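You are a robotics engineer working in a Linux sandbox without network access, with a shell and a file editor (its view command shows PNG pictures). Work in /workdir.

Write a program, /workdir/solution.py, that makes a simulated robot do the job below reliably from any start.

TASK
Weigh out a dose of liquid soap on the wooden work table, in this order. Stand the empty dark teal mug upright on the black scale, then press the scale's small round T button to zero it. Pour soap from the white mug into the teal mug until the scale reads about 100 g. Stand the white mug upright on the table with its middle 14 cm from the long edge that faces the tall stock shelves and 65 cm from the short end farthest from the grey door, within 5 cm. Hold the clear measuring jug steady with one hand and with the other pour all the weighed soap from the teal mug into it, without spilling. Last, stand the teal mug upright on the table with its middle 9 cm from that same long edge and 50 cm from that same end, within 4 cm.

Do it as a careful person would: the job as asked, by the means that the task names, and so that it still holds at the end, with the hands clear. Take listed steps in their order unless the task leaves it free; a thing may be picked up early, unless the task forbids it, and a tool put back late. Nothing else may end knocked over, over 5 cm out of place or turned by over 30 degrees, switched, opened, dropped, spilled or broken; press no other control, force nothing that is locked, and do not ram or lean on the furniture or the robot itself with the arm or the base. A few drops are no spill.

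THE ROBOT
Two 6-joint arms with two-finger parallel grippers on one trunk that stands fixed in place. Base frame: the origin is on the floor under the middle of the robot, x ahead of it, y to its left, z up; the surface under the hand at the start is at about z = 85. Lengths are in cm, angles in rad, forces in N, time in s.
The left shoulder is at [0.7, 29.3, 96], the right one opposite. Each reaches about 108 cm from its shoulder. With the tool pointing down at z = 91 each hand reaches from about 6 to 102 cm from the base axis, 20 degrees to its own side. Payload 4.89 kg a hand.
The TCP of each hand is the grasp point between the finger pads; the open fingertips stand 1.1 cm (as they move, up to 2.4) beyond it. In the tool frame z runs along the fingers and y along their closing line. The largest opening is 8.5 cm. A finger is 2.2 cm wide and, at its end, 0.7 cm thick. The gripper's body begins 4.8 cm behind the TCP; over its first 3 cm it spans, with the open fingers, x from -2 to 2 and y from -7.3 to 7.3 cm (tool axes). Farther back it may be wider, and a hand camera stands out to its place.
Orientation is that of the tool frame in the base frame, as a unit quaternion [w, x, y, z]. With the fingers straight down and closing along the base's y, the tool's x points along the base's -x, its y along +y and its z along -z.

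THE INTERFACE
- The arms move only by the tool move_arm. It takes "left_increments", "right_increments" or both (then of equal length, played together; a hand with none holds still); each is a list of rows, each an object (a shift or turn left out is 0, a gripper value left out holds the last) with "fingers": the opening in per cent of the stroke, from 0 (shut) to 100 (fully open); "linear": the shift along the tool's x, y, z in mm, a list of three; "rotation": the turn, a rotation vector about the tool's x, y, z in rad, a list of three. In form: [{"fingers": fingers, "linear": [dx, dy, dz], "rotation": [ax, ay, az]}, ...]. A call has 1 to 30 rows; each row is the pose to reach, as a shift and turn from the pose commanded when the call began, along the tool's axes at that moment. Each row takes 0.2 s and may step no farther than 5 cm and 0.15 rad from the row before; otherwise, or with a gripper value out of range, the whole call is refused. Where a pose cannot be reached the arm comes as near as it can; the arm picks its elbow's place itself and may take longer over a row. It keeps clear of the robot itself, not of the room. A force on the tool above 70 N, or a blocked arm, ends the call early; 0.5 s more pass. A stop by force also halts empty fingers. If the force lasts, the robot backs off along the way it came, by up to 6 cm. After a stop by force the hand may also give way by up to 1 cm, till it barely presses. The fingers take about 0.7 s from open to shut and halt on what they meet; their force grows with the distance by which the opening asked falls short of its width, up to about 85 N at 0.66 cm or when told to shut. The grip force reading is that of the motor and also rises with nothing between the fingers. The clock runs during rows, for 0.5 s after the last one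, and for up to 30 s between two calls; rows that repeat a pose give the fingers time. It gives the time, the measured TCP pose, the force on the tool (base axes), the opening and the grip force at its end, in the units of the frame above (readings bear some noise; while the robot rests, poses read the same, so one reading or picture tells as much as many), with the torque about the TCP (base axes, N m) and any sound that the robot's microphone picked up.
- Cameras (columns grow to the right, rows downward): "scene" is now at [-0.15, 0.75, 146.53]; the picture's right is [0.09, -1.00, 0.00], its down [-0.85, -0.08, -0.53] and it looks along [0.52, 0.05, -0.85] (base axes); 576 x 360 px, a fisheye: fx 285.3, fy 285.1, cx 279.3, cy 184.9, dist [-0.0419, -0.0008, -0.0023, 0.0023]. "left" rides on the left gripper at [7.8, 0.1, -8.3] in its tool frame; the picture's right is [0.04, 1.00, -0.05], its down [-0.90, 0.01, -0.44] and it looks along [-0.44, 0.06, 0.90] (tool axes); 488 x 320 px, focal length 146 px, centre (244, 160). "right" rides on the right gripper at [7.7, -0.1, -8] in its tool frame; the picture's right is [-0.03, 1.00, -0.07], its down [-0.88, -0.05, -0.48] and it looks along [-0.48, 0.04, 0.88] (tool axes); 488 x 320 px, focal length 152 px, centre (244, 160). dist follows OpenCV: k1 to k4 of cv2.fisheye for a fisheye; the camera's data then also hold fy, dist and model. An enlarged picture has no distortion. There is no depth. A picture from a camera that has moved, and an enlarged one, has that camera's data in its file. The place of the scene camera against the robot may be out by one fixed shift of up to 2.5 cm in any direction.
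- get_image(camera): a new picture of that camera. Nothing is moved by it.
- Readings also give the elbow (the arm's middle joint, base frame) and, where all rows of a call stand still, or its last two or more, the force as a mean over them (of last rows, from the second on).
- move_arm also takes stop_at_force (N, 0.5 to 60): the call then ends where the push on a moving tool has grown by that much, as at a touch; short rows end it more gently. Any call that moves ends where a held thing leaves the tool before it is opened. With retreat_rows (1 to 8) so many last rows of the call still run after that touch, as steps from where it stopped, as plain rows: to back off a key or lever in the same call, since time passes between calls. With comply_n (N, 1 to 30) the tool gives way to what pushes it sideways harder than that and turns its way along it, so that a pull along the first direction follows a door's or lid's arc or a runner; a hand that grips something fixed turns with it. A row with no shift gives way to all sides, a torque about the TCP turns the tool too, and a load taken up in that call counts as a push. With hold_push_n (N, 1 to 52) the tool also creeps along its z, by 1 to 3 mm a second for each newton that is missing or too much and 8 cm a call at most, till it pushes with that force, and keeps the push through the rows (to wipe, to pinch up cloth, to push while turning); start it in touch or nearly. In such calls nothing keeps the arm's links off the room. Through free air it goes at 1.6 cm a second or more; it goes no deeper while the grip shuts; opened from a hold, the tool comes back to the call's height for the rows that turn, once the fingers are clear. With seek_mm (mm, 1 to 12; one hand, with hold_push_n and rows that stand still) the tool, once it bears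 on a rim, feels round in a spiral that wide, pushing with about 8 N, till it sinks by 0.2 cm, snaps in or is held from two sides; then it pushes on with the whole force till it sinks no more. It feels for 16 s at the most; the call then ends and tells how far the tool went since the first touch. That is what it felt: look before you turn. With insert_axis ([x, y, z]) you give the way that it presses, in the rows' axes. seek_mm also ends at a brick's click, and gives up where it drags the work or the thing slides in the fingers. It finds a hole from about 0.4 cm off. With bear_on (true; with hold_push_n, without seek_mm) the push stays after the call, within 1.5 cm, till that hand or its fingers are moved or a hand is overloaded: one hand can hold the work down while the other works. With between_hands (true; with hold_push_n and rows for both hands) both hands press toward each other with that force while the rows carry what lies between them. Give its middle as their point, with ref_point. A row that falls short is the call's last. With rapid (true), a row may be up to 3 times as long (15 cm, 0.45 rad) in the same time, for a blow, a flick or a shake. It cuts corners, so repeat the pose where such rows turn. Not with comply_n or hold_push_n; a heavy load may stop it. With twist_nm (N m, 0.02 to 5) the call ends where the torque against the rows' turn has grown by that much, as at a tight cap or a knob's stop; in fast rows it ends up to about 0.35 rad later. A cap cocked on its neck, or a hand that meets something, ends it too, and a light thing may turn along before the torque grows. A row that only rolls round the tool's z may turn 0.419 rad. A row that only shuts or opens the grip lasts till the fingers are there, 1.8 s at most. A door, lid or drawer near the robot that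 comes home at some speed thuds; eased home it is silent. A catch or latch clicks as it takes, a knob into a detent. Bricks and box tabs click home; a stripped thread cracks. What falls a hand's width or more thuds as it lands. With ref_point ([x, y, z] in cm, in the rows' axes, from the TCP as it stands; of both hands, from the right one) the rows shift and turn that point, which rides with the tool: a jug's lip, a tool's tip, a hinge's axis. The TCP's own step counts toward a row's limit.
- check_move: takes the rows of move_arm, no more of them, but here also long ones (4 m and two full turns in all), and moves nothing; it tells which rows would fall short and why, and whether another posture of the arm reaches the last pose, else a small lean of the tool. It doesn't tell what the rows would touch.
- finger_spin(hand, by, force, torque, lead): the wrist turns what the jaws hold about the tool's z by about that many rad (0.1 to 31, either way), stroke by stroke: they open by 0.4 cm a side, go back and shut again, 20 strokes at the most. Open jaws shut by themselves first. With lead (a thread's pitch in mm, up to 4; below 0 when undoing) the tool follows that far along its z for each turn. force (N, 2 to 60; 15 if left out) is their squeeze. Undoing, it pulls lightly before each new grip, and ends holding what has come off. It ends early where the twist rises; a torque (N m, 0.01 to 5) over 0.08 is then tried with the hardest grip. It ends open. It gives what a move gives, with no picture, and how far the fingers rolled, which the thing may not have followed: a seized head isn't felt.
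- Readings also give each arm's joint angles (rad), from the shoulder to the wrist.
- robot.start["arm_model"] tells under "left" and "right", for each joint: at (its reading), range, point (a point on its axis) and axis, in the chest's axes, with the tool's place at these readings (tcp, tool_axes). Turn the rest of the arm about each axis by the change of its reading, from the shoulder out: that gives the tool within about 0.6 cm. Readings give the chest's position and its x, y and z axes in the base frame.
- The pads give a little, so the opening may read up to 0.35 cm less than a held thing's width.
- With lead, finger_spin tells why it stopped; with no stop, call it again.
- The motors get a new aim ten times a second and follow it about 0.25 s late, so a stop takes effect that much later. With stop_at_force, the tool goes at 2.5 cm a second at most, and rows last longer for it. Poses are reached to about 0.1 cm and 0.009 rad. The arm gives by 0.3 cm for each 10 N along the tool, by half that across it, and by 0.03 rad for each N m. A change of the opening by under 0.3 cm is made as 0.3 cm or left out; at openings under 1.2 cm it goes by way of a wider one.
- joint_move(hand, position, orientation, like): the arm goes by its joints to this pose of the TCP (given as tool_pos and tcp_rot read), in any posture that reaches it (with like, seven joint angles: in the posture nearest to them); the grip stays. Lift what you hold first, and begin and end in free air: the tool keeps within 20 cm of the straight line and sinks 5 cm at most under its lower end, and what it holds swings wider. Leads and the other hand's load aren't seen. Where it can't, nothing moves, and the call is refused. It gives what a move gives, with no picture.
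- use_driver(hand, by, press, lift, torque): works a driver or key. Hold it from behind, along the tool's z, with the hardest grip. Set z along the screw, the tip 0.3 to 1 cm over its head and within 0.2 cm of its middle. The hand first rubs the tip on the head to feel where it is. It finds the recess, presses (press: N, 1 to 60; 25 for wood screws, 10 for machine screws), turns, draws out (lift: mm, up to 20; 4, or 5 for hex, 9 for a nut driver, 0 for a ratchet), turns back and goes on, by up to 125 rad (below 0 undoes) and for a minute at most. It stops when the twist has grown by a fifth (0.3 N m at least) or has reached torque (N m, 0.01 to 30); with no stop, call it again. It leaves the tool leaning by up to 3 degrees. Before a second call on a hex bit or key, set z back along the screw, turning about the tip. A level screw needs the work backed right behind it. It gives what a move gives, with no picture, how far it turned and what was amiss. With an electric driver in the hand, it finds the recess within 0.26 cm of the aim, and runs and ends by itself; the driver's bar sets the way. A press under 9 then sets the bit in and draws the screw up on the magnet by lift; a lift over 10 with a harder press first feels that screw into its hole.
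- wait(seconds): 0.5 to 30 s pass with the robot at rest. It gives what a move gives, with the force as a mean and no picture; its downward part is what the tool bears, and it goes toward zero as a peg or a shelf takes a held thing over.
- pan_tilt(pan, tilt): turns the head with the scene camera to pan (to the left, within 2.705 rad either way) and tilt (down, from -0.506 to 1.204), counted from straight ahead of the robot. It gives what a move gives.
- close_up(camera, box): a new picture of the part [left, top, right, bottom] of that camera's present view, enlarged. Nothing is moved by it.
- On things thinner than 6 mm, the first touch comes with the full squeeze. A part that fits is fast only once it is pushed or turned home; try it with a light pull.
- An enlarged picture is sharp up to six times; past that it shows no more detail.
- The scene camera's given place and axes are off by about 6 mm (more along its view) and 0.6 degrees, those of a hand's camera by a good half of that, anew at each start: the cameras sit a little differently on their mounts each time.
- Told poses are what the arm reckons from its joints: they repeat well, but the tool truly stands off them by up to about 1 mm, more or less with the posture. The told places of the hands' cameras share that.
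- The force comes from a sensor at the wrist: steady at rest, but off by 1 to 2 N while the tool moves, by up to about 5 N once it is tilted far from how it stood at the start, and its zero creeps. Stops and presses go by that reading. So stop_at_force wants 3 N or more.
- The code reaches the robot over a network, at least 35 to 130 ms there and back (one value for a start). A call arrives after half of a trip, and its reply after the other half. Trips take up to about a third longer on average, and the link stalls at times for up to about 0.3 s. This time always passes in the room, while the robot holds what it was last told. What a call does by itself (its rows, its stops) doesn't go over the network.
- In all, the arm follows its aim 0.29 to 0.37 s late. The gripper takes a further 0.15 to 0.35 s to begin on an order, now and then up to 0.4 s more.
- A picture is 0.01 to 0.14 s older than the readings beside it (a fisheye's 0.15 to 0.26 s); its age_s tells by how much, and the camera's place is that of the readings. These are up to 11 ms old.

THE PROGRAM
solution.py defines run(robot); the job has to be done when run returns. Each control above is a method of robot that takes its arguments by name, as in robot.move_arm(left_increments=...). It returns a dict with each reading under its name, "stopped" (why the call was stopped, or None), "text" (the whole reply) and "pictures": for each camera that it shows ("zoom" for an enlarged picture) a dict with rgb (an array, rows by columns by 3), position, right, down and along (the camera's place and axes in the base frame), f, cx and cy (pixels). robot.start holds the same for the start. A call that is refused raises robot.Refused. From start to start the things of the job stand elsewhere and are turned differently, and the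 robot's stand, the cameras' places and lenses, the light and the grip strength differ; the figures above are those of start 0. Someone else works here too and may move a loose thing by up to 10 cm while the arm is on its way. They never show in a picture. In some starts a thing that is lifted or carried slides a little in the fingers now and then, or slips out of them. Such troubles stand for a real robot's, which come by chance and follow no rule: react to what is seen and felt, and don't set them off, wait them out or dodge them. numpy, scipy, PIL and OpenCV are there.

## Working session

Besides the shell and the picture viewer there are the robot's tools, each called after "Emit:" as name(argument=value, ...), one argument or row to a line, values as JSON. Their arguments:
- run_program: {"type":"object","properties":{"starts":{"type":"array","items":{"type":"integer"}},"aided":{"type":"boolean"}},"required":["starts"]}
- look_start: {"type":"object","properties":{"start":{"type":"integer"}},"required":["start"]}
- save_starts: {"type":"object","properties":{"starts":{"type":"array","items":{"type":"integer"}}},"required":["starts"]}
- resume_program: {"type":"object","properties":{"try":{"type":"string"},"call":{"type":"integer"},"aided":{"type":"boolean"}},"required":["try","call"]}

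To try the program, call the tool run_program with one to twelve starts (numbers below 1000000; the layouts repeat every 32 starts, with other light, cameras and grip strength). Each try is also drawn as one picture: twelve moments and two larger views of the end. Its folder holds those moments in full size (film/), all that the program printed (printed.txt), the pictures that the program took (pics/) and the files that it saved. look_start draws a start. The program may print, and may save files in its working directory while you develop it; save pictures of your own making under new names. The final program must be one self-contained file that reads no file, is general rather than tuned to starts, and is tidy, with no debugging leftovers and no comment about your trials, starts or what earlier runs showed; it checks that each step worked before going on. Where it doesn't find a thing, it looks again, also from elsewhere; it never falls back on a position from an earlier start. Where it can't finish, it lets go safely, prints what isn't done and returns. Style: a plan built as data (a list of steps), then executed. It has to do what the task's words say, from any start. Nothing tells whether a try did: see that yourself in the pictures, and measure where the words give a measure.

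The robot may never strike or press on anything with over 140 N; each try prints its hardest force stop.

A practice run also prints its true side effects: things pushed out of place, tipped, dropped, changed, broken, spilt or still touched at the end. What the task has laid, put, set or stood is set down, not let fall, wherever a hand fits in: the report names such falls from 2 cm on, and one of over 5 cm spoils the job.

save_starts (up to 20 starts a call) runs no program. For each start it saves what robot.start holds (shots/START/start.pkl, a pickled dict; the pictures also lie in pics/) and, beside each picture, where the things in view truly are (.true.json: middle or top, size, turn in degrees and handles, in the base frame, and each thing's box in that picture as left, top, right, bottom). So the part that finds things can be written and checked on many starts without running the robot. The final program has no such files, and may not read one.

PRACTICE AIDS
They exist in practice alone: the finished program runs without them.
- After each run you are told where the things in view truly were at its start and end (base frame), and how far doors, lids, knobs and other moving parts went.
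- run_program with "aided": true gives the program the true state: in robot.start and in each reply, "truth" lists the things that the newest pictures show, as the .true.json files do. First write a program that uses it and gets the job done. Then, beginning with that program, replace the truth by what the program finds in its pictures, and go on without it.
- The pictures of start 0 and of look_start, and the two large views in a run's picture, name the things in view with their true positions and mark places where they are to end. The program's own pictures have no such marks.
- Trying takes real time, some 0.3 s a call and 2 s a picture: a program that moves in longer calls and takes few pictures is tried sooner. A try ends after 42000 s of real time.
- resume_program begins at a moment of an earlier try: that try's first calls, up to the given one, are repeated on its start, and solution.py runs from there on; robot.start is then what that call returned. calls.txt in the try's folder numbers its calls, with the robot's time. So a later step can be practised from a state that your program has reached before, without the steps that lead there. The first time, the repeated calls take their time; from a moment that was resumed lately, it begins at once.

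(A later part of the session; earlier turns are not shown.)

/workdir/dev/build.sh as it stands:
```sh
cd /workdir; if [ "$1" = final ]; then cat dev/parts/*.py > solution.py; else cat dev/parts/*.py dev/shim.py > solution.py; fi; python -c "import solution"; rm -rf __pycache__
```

```bash
cd /workdir; cat dev/parts/10_geometry.py dev/parts/20_view.py dev/parts/34_font.py dev/parts/35_read.py
```

```text
# ---------------------------------------------------------------- geometry

def vec(*parts):
    return np.stack(np.broadcast_arrays(*parts), -1).astype(float)


def heading(yaw):
    return vec(np.cos(yaw), np.sin(yaw), 0)


def wrap(angle):
    return (angle + math.pi) % (2 * math.pi) - math.pi


def length(vectors):
    return np.linalg.norm(vectors, axis=-1)


def apart(a, b):
    """Distance in the horizontal plane."""
    return length((a - b)[..., :2])


def shift(offset):
    offset = np.asarray(offset, float)
    pose = np.tile(np.eye(4), offset.shape[:-1] + (1, 1))
    pose[..., :3, 3] = offset
    return pose


def turn(axis, angle):
    i, j = {"x": (1, 2), "y": (2, 0), "z": (0, 1)}[axis]
    pose = np.tile(np.eye(4), np.shape(angle) + (1, 1))
    pose[..., i, i] = pose[..., j, j] = np.cos(angle)
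    pose[..., j, i] = np.sin(angle)
    pose[..., i, j] = -np.sin(angle)
    return pose


def place(pose, points):
    """Points given in the frame of a pose, in the frame outside it."""
    points = np.asarray(points, float)
    flat = points.reshape(-1, 3) @ np.swapaxes(pose[..., :3, :3], -1, -2) + pose[..., None, :3, 3]
    return flat.reshape(pose.shape[:-2] + points.shape)


def place_each(poses, outlines):
    """Like place, with an outline of its own for each pose."""
    return outlines @ np.swapaxes(poses[..., None, :3, :3], -1, -2) + poses[..., None, None, :3, 3]


def origin(pose):
    return pose[..., :3, 3]


def yaw_of(pose):
    return np.arctan2(pose[..., 1, 0], pose[..., 0, 0])


def rotvec(pose):
    return Rotation.from_matrix(pose[..., :3, :3]).as_rotvec()


LEVEL_TOOL = np.array([[0.0, 0, 1, 0], [0, -1, 0, 0], [1, 0, 0, 0], [0, 0, 0, 1]])


def tool_pose(point, yaw, pitch, roll=0.0):
    """Fingers toward yaw, pitched down; without roll the camera is on top."""
    return shift(point) @ turn("z", yaw) @ turn("y", pitch) @ LEVEL_TOOL @ turn("z", roll)


def blend(a, b, share):
    """The pose that lies a share of the way from a to b."""
    share = np.asarray(share, float)[..., None]
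    pose = shift(a[..., :3, 3] + share * (b[..., :3, 3] - a[..., :3, 3]))
    pose[..., :3, :3] = a[..., :3, :3] @ Rotation.from_rotvec(share * rotvec(np.linalg.inv(a) @ b)).as_matrix()
    return pose


def paced(path, step, swing):
    """Rows along a path, at most step cm and swing rad apart, easing in and out."""
    moves = np.linalg.inv(path[:-1]) @ path[1:]
    effort = np.hypot(length(moves[:, :3, 3]) / step, length(rotvec(moves)) / swing) + 1e-9
    marks = np.concatenate([[0], np.cumsum(effort)])
    for count in itertools.count(1):
        rows = np.arange(1, count + 1)
        speeds = np.minimum(1, np.minimum(rows, rows[::-1]) / 3)
        if speeds.sum() >= marks[-1]:
            break
    where = np.interp(np.cumsum(speeds) / speeds.sum() * marks[-1], marks, np.arange(len(path)))
    index = np.minimum(where.astype(int), len(path) - 2)
    return blend(path[index], path[index + 1], where - index)


def grid(*ranges):
    """All combinations of the values, one combination a row."""
    return np.stack(np.meshgrid(*ranges, indexing="ij"), -1).reshape(-1, len(ranges)).astype(float)


def around(middle, reach, step):
    return middle + np.arange(-reach, reach + step / 2, step)


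# ---------------------------------------------------------------- pictures

def sample(image, pixels):
    """Bilinear values of an image at an array of (column, row); zero outside it."""
    flat = np.clip(pixels, -9, 9999).reshape(-1, 2).astype(np.float32)
    sheet = np.pad(flat, ((0, -len(flat) % 1024), (0, 0))).reshape(-1, 1024, 2)
    values = cv2.remap(image, sheet, None, cv2.INTER_LINEAR).reshape((-1,) + image.shape[2:])
    return values[:len(flat)].reshape(pixels.shape[:-1] + image.shape[2:])


def blur(image, sigma):
    return cv2.GaussianBlur(image, (0, 0), float(sigma))


SPHERE = np.array([corner / length(corner) for corner in grid(*[[-1, 0, 1]] * 3) if corner.any()])


class View:
    """One picture with its camera; correction is added to the camera's told place."""

    def __init__(self, picture, correction=0.0):
        self.picture = picture
        self.eye = np.asarray(picture["position"], float) + correction
        self.axes = np.array([picture["right"], picture["down"], picture["along"]], float)
        self.image = np.asarray(picture["rgb"], np.float32)
        self.size = np.array(self.image.shape[1::-1])
        self.tones = np.log(blur(self.image, 0.9) + 20)
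        self.mask = np.ones(self.image.shape[:2], np.float32)
        self.fields = {}

    def without(self, balls):
        """This view, blind to the edges of the things that these balls (x, y, z, radius) cover."""
        for *centre, radius in balls[(balls[:, :3] - self.eye) @ self.axes[2] > 3 * balls[:, 3]]:
            hull = cv2.convexHull(self.project(centre + (radius + 0.5) * SPHERE).astype(np.int32))
            cv2.fillConvexPoly(self.mask, hull, 0)
        return self

    def project(self, points):
        lens = self.picture
        local = (points - self.eye) @ self.axes.T
        if lens.get("model") == "fisheye":
            radius = length(local[..., :2]) + 1e-9
            angle = np.arctan2(radius, local[..., 2])
            factor = angle * np.polyval(list(lens["dist"])[::-1] + [1], angle ** 2) / radius
        else:
            factor = 1 / np.maximum(local[..., 2], 1e-3)
        focal = [lens["f"], lens.get("fy", lens["f"])]
        return local[..., :2] * factor[..., None] * focal + [lens["cx"] - 0.5, lens["cy"] - 0.5]

    def shows(self, points):
        pixels = self.project(points)
        return ((pixels > 1) & (pixels < self.size - 2)).all(-1)

    def pixels_per_cm(self, point):
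        return length(self.project(point + self.axes[0]) - self.project(point))

    def tone(self, points):
        """Log of red, green and blue at the points."""
        return sample(self.tones, self.project(points))

    def hue(self, points):
        """Log ratios red/green and green/blue at the points."""
        return -np.diff(self.tone(points), axis=-1)

    def field(self, sigma, signed):
        """Edge directions, each as long as the edge is distinct, smeared over sigma pixels.

        A signed field points to the brighter side; the other holds doubled angles.
        """
        key = (round(2 * math.log2(np.clip(sigma, 0.7, 16))), signed)
        if key not in self.fields:
            down, right = np.gradient(self.tones, axis=(0, 1))
            if signed:
                field = np.dstack([right[..., 0], down[..., 0]])
                field /= length(field)[..., None] + 0.05
            else:
                field = np.dstack([(right ** 2 - down ** 2).sum(-1), (2 * right * down).sum(-1)])
                strength = np.sqrt((right ** 2 + down ** 2).sum(-1))[..., None]
                field /= (strength + 0.035) ** 2
            self.fields[key] = blur(field * self.mask[..., None], 2 ** (key[0] / 2))
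        return self.fields[key]

    def match(self, outline, slack, signed=False):
        """How well an outline (..., segments, 2, 3) lies on edges, give or take slack cm.

        A signed outline has the brighter side on its left, seen from the camera.
        """
        ends = self.project(outline)
        run = ends[..., 1, :] - ends[..., 0, :]
        x, y = np.moveaxis(run / (length(run)[..., None] + 1e-9), -1, 0)
        expected = vec(y, -x) if signed else vec(y * y - x * x, -2 * x * y)
        sigma = slack * self.pixels_per_cm(outline.reshape(-1, 3).mean(0))
        found = sample(self.field(sigma, signed), ends.mean(-2))
        return (found * expected).sum(-1).mean(-1)


def segments(points):
    """The pieces of a chain of points."""
    return np.stack([points[..., :-1, :], points[..., 1:, :]], -2)


def chain(corners, pieces):
    corners = np.asarray(corners, float)
    return np.concatenate([segments(np.linspace(a, b, pieces + 1)) for a, b in zip(corners, corners[1:])])


def ring(radius, height, pieces=32, start=0.0, span=2 * math.pi):
    return segments(np.reshape(radius, (-1, 1)) * heading(start + np.linspace(0, span, pieces + 1)) + height * UP)


def climb(score, start, steps, slacks):
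    """Refine parameters by maximising score(parameters, slack) with less and less slack."""
    best, steps = np.asarray(start, float), np.asarray(steps, float)
    simplex = np.vstack([np.zeros(len(best)), np.eye(len(best))])
    for slack in slacks:
        result = optimize.minimize(lambda x: -score(best + x * steps * slack, slack), simplex[0], method="Nelder-Mead",
                                   options={"initial_simplex": simplex, "xatol": 0.05, "fatol": 1e-4})
        best = best + result.x * steps * slack
    return best, -result.fun


# The display's type, 0.12 cm a mark: ten digits, each ten marks wide, and the "g".
TYPE = """
...............................................................................................................
..+###++.....++++.....++#+++....++++#+.......+##+..++##++#+....+++++...++++++++...+####+....+###++.............
.+######+...+###+....+######+..+##++##+.....+###+..+###++++...######+..+++++###..+##++##+..+######+............
.+#+..##+..+++##+....+#+..+##..+#+..+##.....####+..+#+.......+##..+++.......+##..##+..+##..##+..+#+............
.##+..+##.....+#+.....+...+##...+...+##....+#+##+..+#+.......##+............##+..##+..+##.+##+..+##...+##+++#+.
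+##+..+##.....+#+.........+##.......+#+...+#+.##+..##+++++..+##+.+.........+#+...+#+..+#+.+##+..+##+.+##++###+.
+##+..+##+....+#+........+##+....++##+....##..##+..#######+.+######++.....+##.....+####+...##+..+##+.##+..+##+.
+##+..+##+....+#+.......+##+.....+###+...+#+..##+..+++.++##++###++##+.....##+....+##++##+..+##++###++##+...##+.
+##+..+##+....+#+......+##+........++#+.+##..+##+........##++##+..+##+...+##.....##+..+##+..+##++##++##....##+.
.##+..+##.....+#+.....+##+...........##++########+.......##++##+..+##+...+#+....+##+...##+......+##.+##+...##+.
.+#+..+##.....+#+....+##.......##...+##+++++++###+.+#+..+##+.##+..+##....##+....+##+..+##+.++...+##.+##+..+##+.
.+##++##+..+++###++.+###+++++..+#+++###.......##+..###++###..+##++##+...+##+.....###++###..+##++##+..+##++###+.
..+####+...+#######++########+..++###++.......+#+...+####+....+####+....+##.......+#####+...+####+...+####+##+.
....++............+...+..+..+......+..................++........++..................+++.......++.......+...##+.
.....................................................................................................++...+##+.
.....................................................................................................+##++##+..
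......................................................................................................++###+...
"""


def lettering(grams):
    """The ink of the display (20 by 50) when it shows this weight."""
    glyphs = np.array([[".+#".index(mark) for mark in row] for row in TYPE.split()], np.float32)
    minus = np.zeros((len(glyphs), 6), np.float32)
    minus[8:10, 1:5] = 2
    signs = [minus if sign == "-" else glyphs[:, 10 * int(sign):10 * int(sign) + 10] for sign in str(grams)]
    text = np.hstack(signs + [0 * minus[:, 1:], glyphs[:, 100:]])
    size = min(1, 42.5 / text.shape[1])
    centring = [[size, 0, 24.5 - size * (text.shape[1] - 1) / 2], [0, size, 9.5 - size * 8.5]]
    return cv2.warpAffine(text, np.array(centring), (50, 20))


def standardised(images):
    flat = np.reshape(images, (len(images), -1))
    flat = flat - flat.mean(-1, keepdims=True)
    return flat / (length(flat)[:, None] + 1e-9)


WEIGHTS = np.arange(-99, 400)
LETTERINGS = standardised([lettering(grams)[1:-1, 1:-1] for grams in WEIGHTS])


def read_display(view, scale):
    """The weight that the display shows, and how alike the lettering is (1 at best)."""
    def score(p, slack):
        return view.match(place(scale @ shift(vec(p[..., 0], p[..., 1], 0)), DISPLAY_OUTLINE), slack, True)

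    trials = grid(around(0, 1.5, 0.25), around(0, 1.5, 0.25))
    offset, _ = climb(score, trials[score(trials, 0.2).argmax()], [1, 1], (0.1,))
    x, y = np.meshgrid(np.linspace(-3.1, 3.1, 156), np.linspace(1.3, -1.3, 66))
    grey = sample(view.image, view.project(place(scale, DISPLAY + vec(x + offset[0], y + offset[1], 0)))).mean(-1)
    paper = cv2.morphologyEx(grey, cv2.MORPH_CLOSE, np.ones((19, 19)))
    ink = cv2.blur(1 - (grey + 5) / (paper + 5), (3, 3))
    crops = [ink[4 + down::3, 4 + right::3][:18, :48] for down in range(7) for right in range(7)]
    likeness = (standardised(crops) @ LETTERINGS.T).max(0)
    return int(WEIGHTS[likeness.argmax()]), likeness.max()
```

```bash
cd /workdir; cat dev/parts/40_arm.py dev/parts/50_body.py dev/parts/70_choose.py
```

```text
# ---------------------------------------------------------------- the arms

# The right arm; the left one is its mirror image. A ball is (x, y, z, radius).
SHOULDER = np.array([6.0, -42.0, 96.0])
UPPER_ARM, FOREARM, WRIST_SIDE, WRIST_LINK, HAND_LENGTH = 42.5, 39.2, 13.4, 10.0, 24.2
JOINT_LOW = np.array([-2.96, -1.65, 0.15, -1.15, 0.2, -3.04])
JOINT_HIGH = np.array([2.96, 1.95, 2.86, 4.76, 2.9, 3.04])
MIRROR = np.diag([1.0, -1.0, 1.0, 1.0])
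UPPER_ARM_BALLS = np.array([(0, 13.8, z, 5.5) for z in (14, 21, 28, 35)] + [(0, 13.8, UPPER_ARM, 8.5)])
FOREARM_BALLS = np.array([(0, 0.7, 0, 6.5)] + [(0, 0.7, z, 4.5) for z in (8, 14, 20, 26, 32)] + [(0, -1, FOREARM, 5)])
WRIST_BALLS = np.array([(0, -6.5, 0, 4.3), (-2, 0, 0, 5), (4, 0, 0, 4.3)])
HAND_BALLS = np.array([(0, 0, -26, 5), (0, 0, -21, 4.3), (0, 0, -17, 4.3), (0, 0, -13, 4.3), (0, 0, -9, 4.2),
                       (-4, 0, -12, 2), (8.3, 0, -9.3, 2.4), (5, 0, -10.5, 1.8)]
                      + [(0, side * y, z, radius) for side in (-1, 1)
                         for y, z, radius in ((5, -7, 2.4), (5.4, -4, 2), (4.6, -1.5, 1.3), (4.4, 0.5, 1.3))])
MUG_BALLS = np.array([(0, 0, -MUG_HEIGHT / 2, MUG_RIM)] + [(*point, 0.6) for depth in (0.5, MUG_HEIGHT - 0.5)
                                                          for point in ring(3.2, -depth, 8)[:, 0]])
TRUNK = (-5, 0, 12, 0, 160)
CLEARANCE, LEAST_ROOM, LOW_CLUTTER = 0.8, 0.1, 2.0


def sided(hand, pose):
    return MIRROR @ pose @ MIRROR if hand == "left" else pose


def link_frames(joints):
    """The frames of the right arm's upper arm, forearm, wrist and tool."""
    swing, lean, bend, nod, wag, roll = np.moveaxis(joints, -1, 0)
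    upper = shift(SHOULDER) @ turn("z", swing) @ turn("y", lean)
    fore = upper @ shift(UPPER_ARM * UP) @ turn("y", bend)
    wrist = fore @ shift([0, WRIST_SIDE, FOREARM]) @ turn("y", -nod)
    flange = wrist @ shift([WRIST_LINK, 0, 0]) @ turn("x", math.pi / 2 - wag) @ turn("z", -roll)
    return upper, fore, wrist, flange @ turn("y", math.pi) @ shift(HAND_LENGTH * UP)


def solve_arm(hand, tool):
    """The joint angles for a tool pose, elbow up. Out of reach the elbow is straight, beyond its limit."""
    flange = sided(hand, tool) @ shift(-HAND_LENGTH * UP) @ turn("y", math.pi)
    x, y, z = np.moveaxis(origin(flange) - SHOULDER, -1, 0)
    out = np.sqrt(np.maximum(x * x + y * y - WRIST_SIDE ** 2, 0))
    swing = np.arctan2(y, x) - np.arctan2(WRIST_SIDE, out)
    local = turn("z", -swing) @ flange
    wag, slope = np.arccos(np.clip(-local[..., 1, 2], -1, 1)), np.arctan2(local[..., 0, 2], local[..., 2, 2])
    roll = -yaw_of(turn("x", wag - math.pi / 2) @ turn("y", -slope) @ local)
    out, z = out - WRIST_LINK * np.cos(slope), z + WRIST_LINK * np.sin(slope)
    bend = np.arccos(np.clip((out * out + z * z - UPPER_ARM ** 2 - FOREARM ** 2) / (2 * UPPER_ARM * FOREARM), -1, 1))
    lean = np.arctan2(out, z) - np.arctan2(FOREARM * np.sin(bend), UPPER_ARM + FOREARM * np.cos(bend))
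    middle = (JOINT_LOW[3] + JOINT_HIGH[3]) / 2
    return vec(swing, lean, bend, middle + wrap(lean + bend - slope - middle), wag, roll)


def balls_at(pose, balls):
    centres = place(pose, balls[:, :3])
    return np.concatenate([centres, np.broadcast_to(balls[:, 3:], centres.shape[:-1] + (1,))], -1)


def arm_balls(hand, tool, grip=None):
    """Balls that cover the arm, the wrist, the hand and, if there is a grip, the mug."""
    upper, fore, wrist, _ = link_frames(solve_arm(hand, tool))
    side = MIRROR if hand == "left" else np.eye(4)
    arm = np.concatenate([balls_at(side @ upper, UPPER_ARM_BALLS), balls_at(side @ fore, FOREARM_BALLS)], -2)
    mug = [] if grip is None else [balls_at(tool @ np.linalg.inv(grip), MUG_BALLS)]
    return [arm, balls_at(side @ wrist, WRIST_BALLS), balls_at(tool, HAND_BALLS)] + mug


def gap_between(balls, others):
    """The least gap between each set of balls and one other set."""
    gaps = (cdist(balls[..., :3].reshape(-1, 3), others[:, :3]) - others[:, 3]).min(-1)
    return (gaps.reshape(balls.shape[:-1]) - balls[..., 3]).min(-1)


def unease(room, needed=LEAST_ROOM):
    """The cost of coming this close to something."""
    return np.where(room >= needed, np.exp(-room / 1.5) + 5 * np.maximum(CLEARANCE - room, 0), np.inf)


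@dataclass
class Space:
    """What one arm has to keep clear of: the table top, upright cylinders and balls."""
    hand: str
    top: float
    posts: np.ndarray
    balls: np.ndarray

    def room(self, tools, grip):
        """For each tool pose the gaps to all obstacles; 0.05 rad to a joint's limit count as 1 cm."""
        parts = arm_balls(self.hand, tools, grip)
        balls, arm, hand = np.concatenate(parts, -2), parts[0], parts[2]
        z, radius = balls[..., 2, None], balls[..., 3, None]
        to_axes = cdist(balls[..., :2].reshape(-1, 2), self.posts[:, :2]).reshape(z.shape[:-1] + (-1,))
        beside = to_axes - self.posts[:, 2]
        beyond = np.maximum(z - self.posts[:, 4], self.posts[:, 3] - z)
        to_posts = (np.hypot(np.maximum(beside, 0), np.maximum(beyond, 0)) - radius).min(-2)
        to_table = np.min([(part[..., 2] - part[..., 3]).min(-1) for part in parts[:3]], 0) - self.top - LOW_CLUTTER
        front, arm = hand[..., 3:, None, :], arm[..., None, :, :]
        to_itself = (length((front - arm)[..., :3]) - (front + arm)[..., 3]).min((-1, -2))
        joints = solve_arm(self.hand, tools)
        to_limits = 20 * np.minimum(joints - JOINT_LOW, JOINT_HIGH - joints)
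        return np.concatenate([to_posts, vec(to_table, to_itself, gap_between(balls, self.balls)), to_limits], -1)

    def cost(self, paths, grip=None):
        """How tight each path of tool poses is; infinite where it cannot be gone."""
        return np.where(self.jumps(paths), np.inf, unease(self.room(paths, grip).min(1)).sum(-1))

    def jumps(self, paths):
        return np.abs(np.diff(solve_arm(self.hand, paths), axis=1)).max((1, 2)) > 0.9

    def route(self, start, end, grip=None):
        """A clear path of tool poses, or None. With a grip it keeps the mug upright.

        Plain bulges of the direct way are tried first, then random changes of those that lack the least room.
        """
        family = Swings(self.hand, start, end) if grip is None else Carries(self.hand, start, end, grip)
        needed = np.minimum(CLEARANCE, self.room(np.array([start, end]), grip).min(0) - 0.2)
        swerves, chance = np.stack([family.bulges, 0 * family.bulges], 1), np.random.default_rng(0)
        for boldness in (1, 1, 0.7, 0.7, 0.5, 0.3, 0):
            paths = family.tools(detours(*family.ends, swerves))
            room = self.room(paths, grip).min(1)
            lack = np.maximum(needed - room, 0).sum(-1) + 99 * self.jumps(paths)
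            if lack.min() == 0:
                travel = length(np.diff(origin(paths @ shift(-10 * UP)), axis=1)).sum(-1)
                return paths[np.argmin(lack + unease(room, needed).sum(-1) + 0.002 * travel)]
            swerves = np.repeat(swerves[np.argsort(lack)[:8]], 20, 0)
            swerves = swerves + boldness * family.spread * chance.normal(size=swerves.shape)
        return None


def detours(start, end, swerves):
    """Curves from one list of values to another; each swerve is a pair of a bulge and an S-bend."""
    time = np.linspace(0, 1, 30)[:, None]
    return start + (end - start) * time * time * (3 - 2 * time) + np.sin(math.pi * time * [1, 2]) * [1, 0.6] @ swerves


class Swings:
    """Ways for an empty hand, in terms of the joint angles."""
    spread = np.array([0.2, 0.15, 0.2, 0.3, 0.3, 0.3])
    bulges = np.array([(swing, lean, bend, lean + bend, 0, 0) for swing, lean, bend
                       in grid([0, -0.25, -0.5, 0.2], [0, -0.1, -0.2, -0.35, -0.5], [0, -0.3])])

    def __init__(self, hand, start, end):
        self.hand, self.ends = hand, solve_arm(hand, np.array([start, end]))

    def tools(self, curves):
        return sided(self.hand, link_frames(curves)[3])


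class Carries:
    """Ways for a held mug, in terms of its place and yaw. It turns so that the wrist keeps off its stop."""
    spread = np.array([8, 8, 4, 0.4])
    bulges = grid([0, -10, 10], [0, -10, 10], [0, 4, 8, 14, 20], [0, -0.35, 0.35])

    def __init__(self, hand, start, end, grip):
        tools = np.array([start, end])
        mugs = tools @ np.linalg.inv(grip)
        arm_yaws = solve_arm(hand, tools)[:, 0] * (-1 if hand == "left" else 1)
        self.grip = grip
        self.ends = np.column_stack([origin(mugs), arm_yaws + (yaw_of(mugs) - arm_yaws) % (2 * math.pi)])

    def tools(self, curves):
        x, y, z, yaw = np.moveaxis(curves, -1, 0)
        return shift(vec(x, y, np.maximum(z, self.ends[:, 2].min()))) @ turn("z", yaw) @ self.grip


# ---------------------------------------------------------------- the robot

# A pace is (cm, rad) a row.
BRISK, STEADY, GENTLE, CREEP = (3.6, 0.12), (2.0, 0.08), (0.9, 0.05), (0.25, 0.02)
OPEN, ON_MUG, ON_HANDLE, SHUT = 100, 60, 18, 0


class Body:
    """The robot's controls in terms of tool poses and views."""

    def __init__(self, robot):
        self.robot = robot
        self.readings, self.heard = dict(robot.start), None
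        self.aims = {hand: self.tool(hand) for hand in HANDS}
        self.corrections = {camera: np.zeros(3) for camera in HANDS + ("scene",)}
        self.scene = robot.start["pictures"]["scene"]

    def call(self, control, **arguments):
        try:
            reply = getattr(self.robot, control)(**arguments)
        except self.robot.Refused as refusal:
            raise Trouble(f"{control} was refused: {refusal}") from refusal
        self.readings.update(reply)
        self.heard = reply.get("heard")
        return reply

    def tool(self, hand):
        pose = shift(self.readings[f"{hand}_tool_pos"])
        pose[:3, :3] = Rotation.from_quat(np.roll(self.readings[f"{hand}_tcp_rot"], -1)).as_matrix()
        return pose

    def opening(self, hand):
        return self.readings[f"{hand}_gripper_width"]

    def is_at(self, hand, pose, distance=1.0, angle=0.06):
        miss = np.linalg.inv(pose) @ self.tool(hand)
        return length(origin(miss)) < distance and length(rotvec(miss)) < angle

    def increments(self, hand, rows):
        return {f"{hand}_increments": [{"linear": (10 * origin(step)).tolist(), "rotation": rotvec(step).tolist()}
                                       for step in np.linalg.inv(self.aims[hand]) @ rows]}

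    def can_play(self, hand, rows):
        """Whether the robot itself finds that it reaches all these tool poses."""
        return not re.search(r"fall short: row", self.call("check_move", **self.increments(hand, rows))["text"])

    def play(self, hand, rows, **options):
        """Move through tool poses, one a row; tells whether the last was reached."""
        for part in np.array_split(rows, math.ceil(len(rows) / 30)):
            stopped = self.call("move_arm", **self.increments(hand, part), **options)["stopped"]
            exact = not stopped and self.is_at(hand, part[-1], 0.2, 0.015)
            self.aims[hand] = part[-1] if exact else self.tool(hand)
            if stopped or not self.is_at(hand, part[-1]):
                return False
        return True

    def follow(self, hand, path, pace, **options):
        path = np.concatenate([[self.aims[hand]], np.reshape(path, (-1, 4, 4))])
        return self.play(hand, paced(path, *pace), **options)

    def go(self, hand, path, pace, **options):
        if not self.follow(hand, path, pace, **options):
            raise Trouble(f"the {hand} hand did not get there: {self.readings['stopped'] or 'it fell short'}")

    def touch(self, hand, pose, force):
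        """Creep toward a pose till something pushes back; tells whether something did."""
        self.follow(hand, pose, CREEP, stop_at_force=force)
        return bool(self.readings["stopped"])

    def set_fingers(self, hand, opening):
        self.call("move_arm", **{f"{hand}_increments": [{"fingers": opening}] * 3})

    def wait(self, seconds):
        self.call("wait", seconds=seconds)

    def view(self, camera, picture):
        axes = self.tool(camera)[:3, :3] if camera in HANDS else np.eye(3)
        return View(picture, axes @ self.corrections[camera])

    def look(self, camera):
        return self.view(camera, self.call("get_image", camera=camera)["pictures"][camera])

    def aim_head(self, pan, tilt):
        self.call("pan_tilt", pan=pan, tilt=tilt)
        self.wait(0.5)
        self.scene = self.look("scene").picture

    def look_at(self, camera, point, radius):
        """An enlarged view of what lies within a radius of the point."""
        whole = self.look(camera) if camera in HANDS else self.view(camera, self.scene)
        middle = np.clip(whole.project(point), 10, whole.size - 10)
        half = max(radius * whole.pixels_per_cm(point), 10)
        box = np.clip([middle - half, middle + half], 0, whole.size).astype(int).ravel().tolist()
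        return self.view(camera, self.call("close_up", camera=camera, box=box)["pictures"]["zoom"])


# ---------------------------------------------------------------- choosing how to do things

YAWS = np.arange(-180, 180, 7.5) * DEG
PITCHES, MORE_PITCHES = np.arange(25, 70, 10) * DEG, np.arange(20, 75, 2.5) * DEG
TWISTS = {"teal": around(0, 50, 25) * DEG, "jug": around(0, 88, 22) * DEG}
GRIP_POINT = np.array([-0.75, 0, -3.2])
HANDLE_POINT = np.array([9.3, 0, -3.0])
FINGERTIP = np.array([-0.9, 0, 2.3])
BACK, HOVER, JUG_HOVER, OVER_BUTTON = shift(-8 * UP), shift(5 * UP), shift(2.5 * UP), shift(6 * UP)
POUR_GAP, LIP_SHORT, WET_TILT = 1.6, 0.6, 30 * DEG
MOUTH = {"teal": MUG_RIM, "jug": JUG_SPOUT}
FULL_TILT = {"teal": 95 * DEG, "jug": 112 * DEG}


@dataclass
class Choice:
    """One way to do something: the hand, the tool pose at which it begins, and what else defines it."""
    cost: float
    hand: str
    start: np.ndarray
    detail: object

    def resembles(self, other):
        change = np.linalg.inv(self.start) @ other.start
        return self.hand == other.hand and length(origin(change)) < 4 and length(rotvec(change)) < 18 * DEG


def ranked(hand, costs, paths, details):
    return [Choice(costs[i], hand, paths[i, 0], details[i]) for i in np.argsort(costs) if np.isfinite(costs[i])]


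def pour_path(mouth, radius, way, twist, grip, tilts):
    """Tool poses that tip a mug toward the yaw way over a round mouth; twist is the hand's yaw against it.

    The lip keeps as low as the mug's flank and the hand allow, and is over the mouth from WET_TILT on.
    """
    steep = np.clip(tilts, WET_TILT, math.pi / 2)
    height = ((radius - LIP_SHORT) * np.cos(steep) + POUR_GAP) / np.sin(steep)
    offset = np.where(tilts < WET_TILT, (height * np.sin(tilts) - POUR_GAP) / np.cos(tilts) - radius, -LIP_SHORT)
    tipped = turn("y", tilts) @ shift([-MUG_RIM, 0, 0]) @ turn("z", twist) @ grip
    hand = balls_at(tipped, HAND_BALLS)
    height = np.maximum(height, POUR_GAP - (hand[..., 2] - hand[..., 3]).min(-1))
    return shift(mouth) @ turn("z", way) @ shift(vec(offset, 0, height)) @ tipped


class Planner:
    """Lists the ways to do each action, the roomiest first."""

    def __init__(self, bench):
        self.bench = bench

    def space(self, hand, ignore=(), other=None, other_grip=None):
        """The obstacles for a hand while the other one is at a tool pose, or else at rest."""
        tool = REST[OTHER[hand]] if other is None else other
        balls = np.concatenate(arm_balls(OTHER[hand], tool, other_grip)) + [0, 0, 0, 1.5]
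        return Space(hand, self.bench.table[2, 3], self.bench.obstacles(ignore), balls)

    def picks(self, name, uses, pitches):
        """Grips on a standing mug; each of the uses lists, for a hand and a grip, ways to go on with it."""
        choices, yaws = [], np.arange(-180, 180, 3.75) * DEG
        for hand, pitch in itertools.product(HANDS, pitches):
            grip = tool_pose(GRIP_POINT, 0, pitch)
            tools = shift(self.bench.where(name)) @ turn("z", yaws) @ grip
            paths = np.stack([tools @ BACK, tools, HOVER @ tools], 1)
            costs = self.space(hand, [name]).cost(paths) + 0.5 * abs(pitch - 45 * DEG)
            if not np.isfinite(costs).any():
                continue
            rolls = solve_arm(hand, tools)[:, 5]
            for use, dead_end in zip(uses, (7, 2)):
                ways = use(hand, grip)
                rolling = np.abs(rolls[:, None] - [solve_arm(hand, way.start)[5] for way in ways])
                onward = 0.05 * rolling + 1.5 * (rolling > 2.5) + [way.cost for way in ways]
                costs = costs + np.minimum(onward, dead_end - 1).min(-1, initial=dead_end)
            choices += ranked(hand, costs, paths, [(yaw, grip) for yaw in yaws])
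        return choices

    def landings(self, name, rims, penalties, hand, grip):
        """Ways to stand the held mug at one of these places."""
        tools = (shift(rims)[:, None] @ turn("z", YAWS) @ grip).reshape(-1, 4, 4)
        paths = np.stack([HOVER @ tools, tools, tools @ BACK], 1)
        on_scale = rims[0, 2] > self.bench.table[2, 3] + MUG_HEIGHT + SCALE_HEIGHT / 2
        space = self.space(hand, [name] + ["scale"] * int(on_scale))
        costs = np.maximum(space.cost(paths), space.cost(paths[:, :2], grip)) + np.repeat(penalties, len(YAWS))
        return ranked(hand, costs, paths, np.repeat(rims, len(YAWS), 0))

    def presses(self):
        """Ways to press the scale's button with shut fingers."""
        angles = grid(YAWS, np.arange(55, 90, 10) * DEG)
        tools = tool_pose(place(self.bench.poses["scale"], BUTTON), *angles.T) @ shift(-FINGERTIP)
        paths = np.stack([OVER_BUTTON @ tools, tools], 1)
        askew = 0.15 * np.abs(wrap(angles[:, 0] - yaw_of(self.bench.poses["scale"]) - math.pi / 2))
        penalties = askew + 0.5 * np.abs(angles[:, 1] - 65 * DEG)
        choices = []
        for hand in HANDS:
            choices += ranked(hand, self.space(hand, ["scale"]).cost(shift(UP) @ paths) + penalties, paths, angles)
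        return choices

    def holds(self, hand, onward=()):
        """Ways to take the jug by its handle and bring it through further poses; the detail is the grip."""
        grips = tool_pose(HANDLE_POINT, math.pi, *grid(np.arange(20, 90, 13) * DEG, [0, math.pi]).T)
        tools = np.array([self.bench.poses["jug"], *onward]) @ grips[:, None]
        paths = np.concatenate([tools[:, :1] @ BACK, tools, tools[:, -1:] @ BACK], 1)
        return ranked(hand, self.space(hand, ["jug"]).cost(paths), paths, grips)

    def pour_options(self, target, grip, space):
        angles = grid(YAWS[::2], TWISTS[target])
        tilts = np.linspace(0, FULL_TILT[target], 9)
        paths = pour_path(self.bench.where(target), MOUTH[target], angles[:, :1], angles[:, 1:], grip, tilts)
        paths = np.concatenate([shift(4 * UP) @ paths[:, :1], paths], 1)
        return space.cost(paths, grip) + 0.15 * np.abs(angles[:, 1]) + 0.2 * angles[:, 1] ** 4, paths, angles

    def dosings(self, hand, grip):
        """Ways to pour from the white mug into the teal one that leave the display in the scene camera's sight."""
        space = self.space(hand, MUGS)
        display, eye = place(self.bench.poses["scale"], DISPLAY), self.bench.body.scene["position"]
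        space.balls = np.concatenate([space.balls, np.linspace([*display, 2.5], [*eye, 0.5], 30)])
        return ranked(hand, *self.pour_options("teal", grip, space))

    def emptyings(self, hand, grip):
        """Ways to empty the teal mug into the jug, each with the hold for the other hand that suits it best."""
        costs, paths, angles = self.pour_options("jug", grip, self.space(hand, ["teal", "jug"]))
        holds, possible = self.holds(OTHER[hand]), np.isfinite(costs)
        if not holds or not possible.any():
            return []
        balls = np.concatenate(arm_balls(hand, paths[possible], grip), -2)
        joint = []
        for hold in holds:
            coming = self.space(hand, other=hold.start).balls
            there = self.space(hand, other=self.bench.poses["jug"] @ hold.detail).balls
            gaps = np.minimum(gap_between(balls[:, 0], coming), gap_between(balls, there).min(-1))
            joint.append(costs[possible] + hold.cost + unease(gaps / 2))
        details = [(pair, holds[best]) for pair, best in zip(angles[possible], np.argmin(joint, 0))]
        return ranked(hand, np.min(joint, 0), paths[possible], details)
```

```bash
cd /workdir; bash dev/build.sh final; wc -l solution.py; tail -12 solution.py; grep -c -i -E "truth|shim|_dry" solution.py; cp solution.py dev/final_a.py; df -h /workdir | tail -1
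```

```text
1690 solution.py
        else:
            break
    return False


def run(robot):
    job = Job(robot)
    for number, step in enumerate(PLAN):
        if not carry_out(job, step):
            print("Not done: " + "; ".join(left.words for left in PLAN[number:]) + ".")
            return
    print("The job is done.")
0
/dev/vda        252G  8.0G   74G  10% /
```

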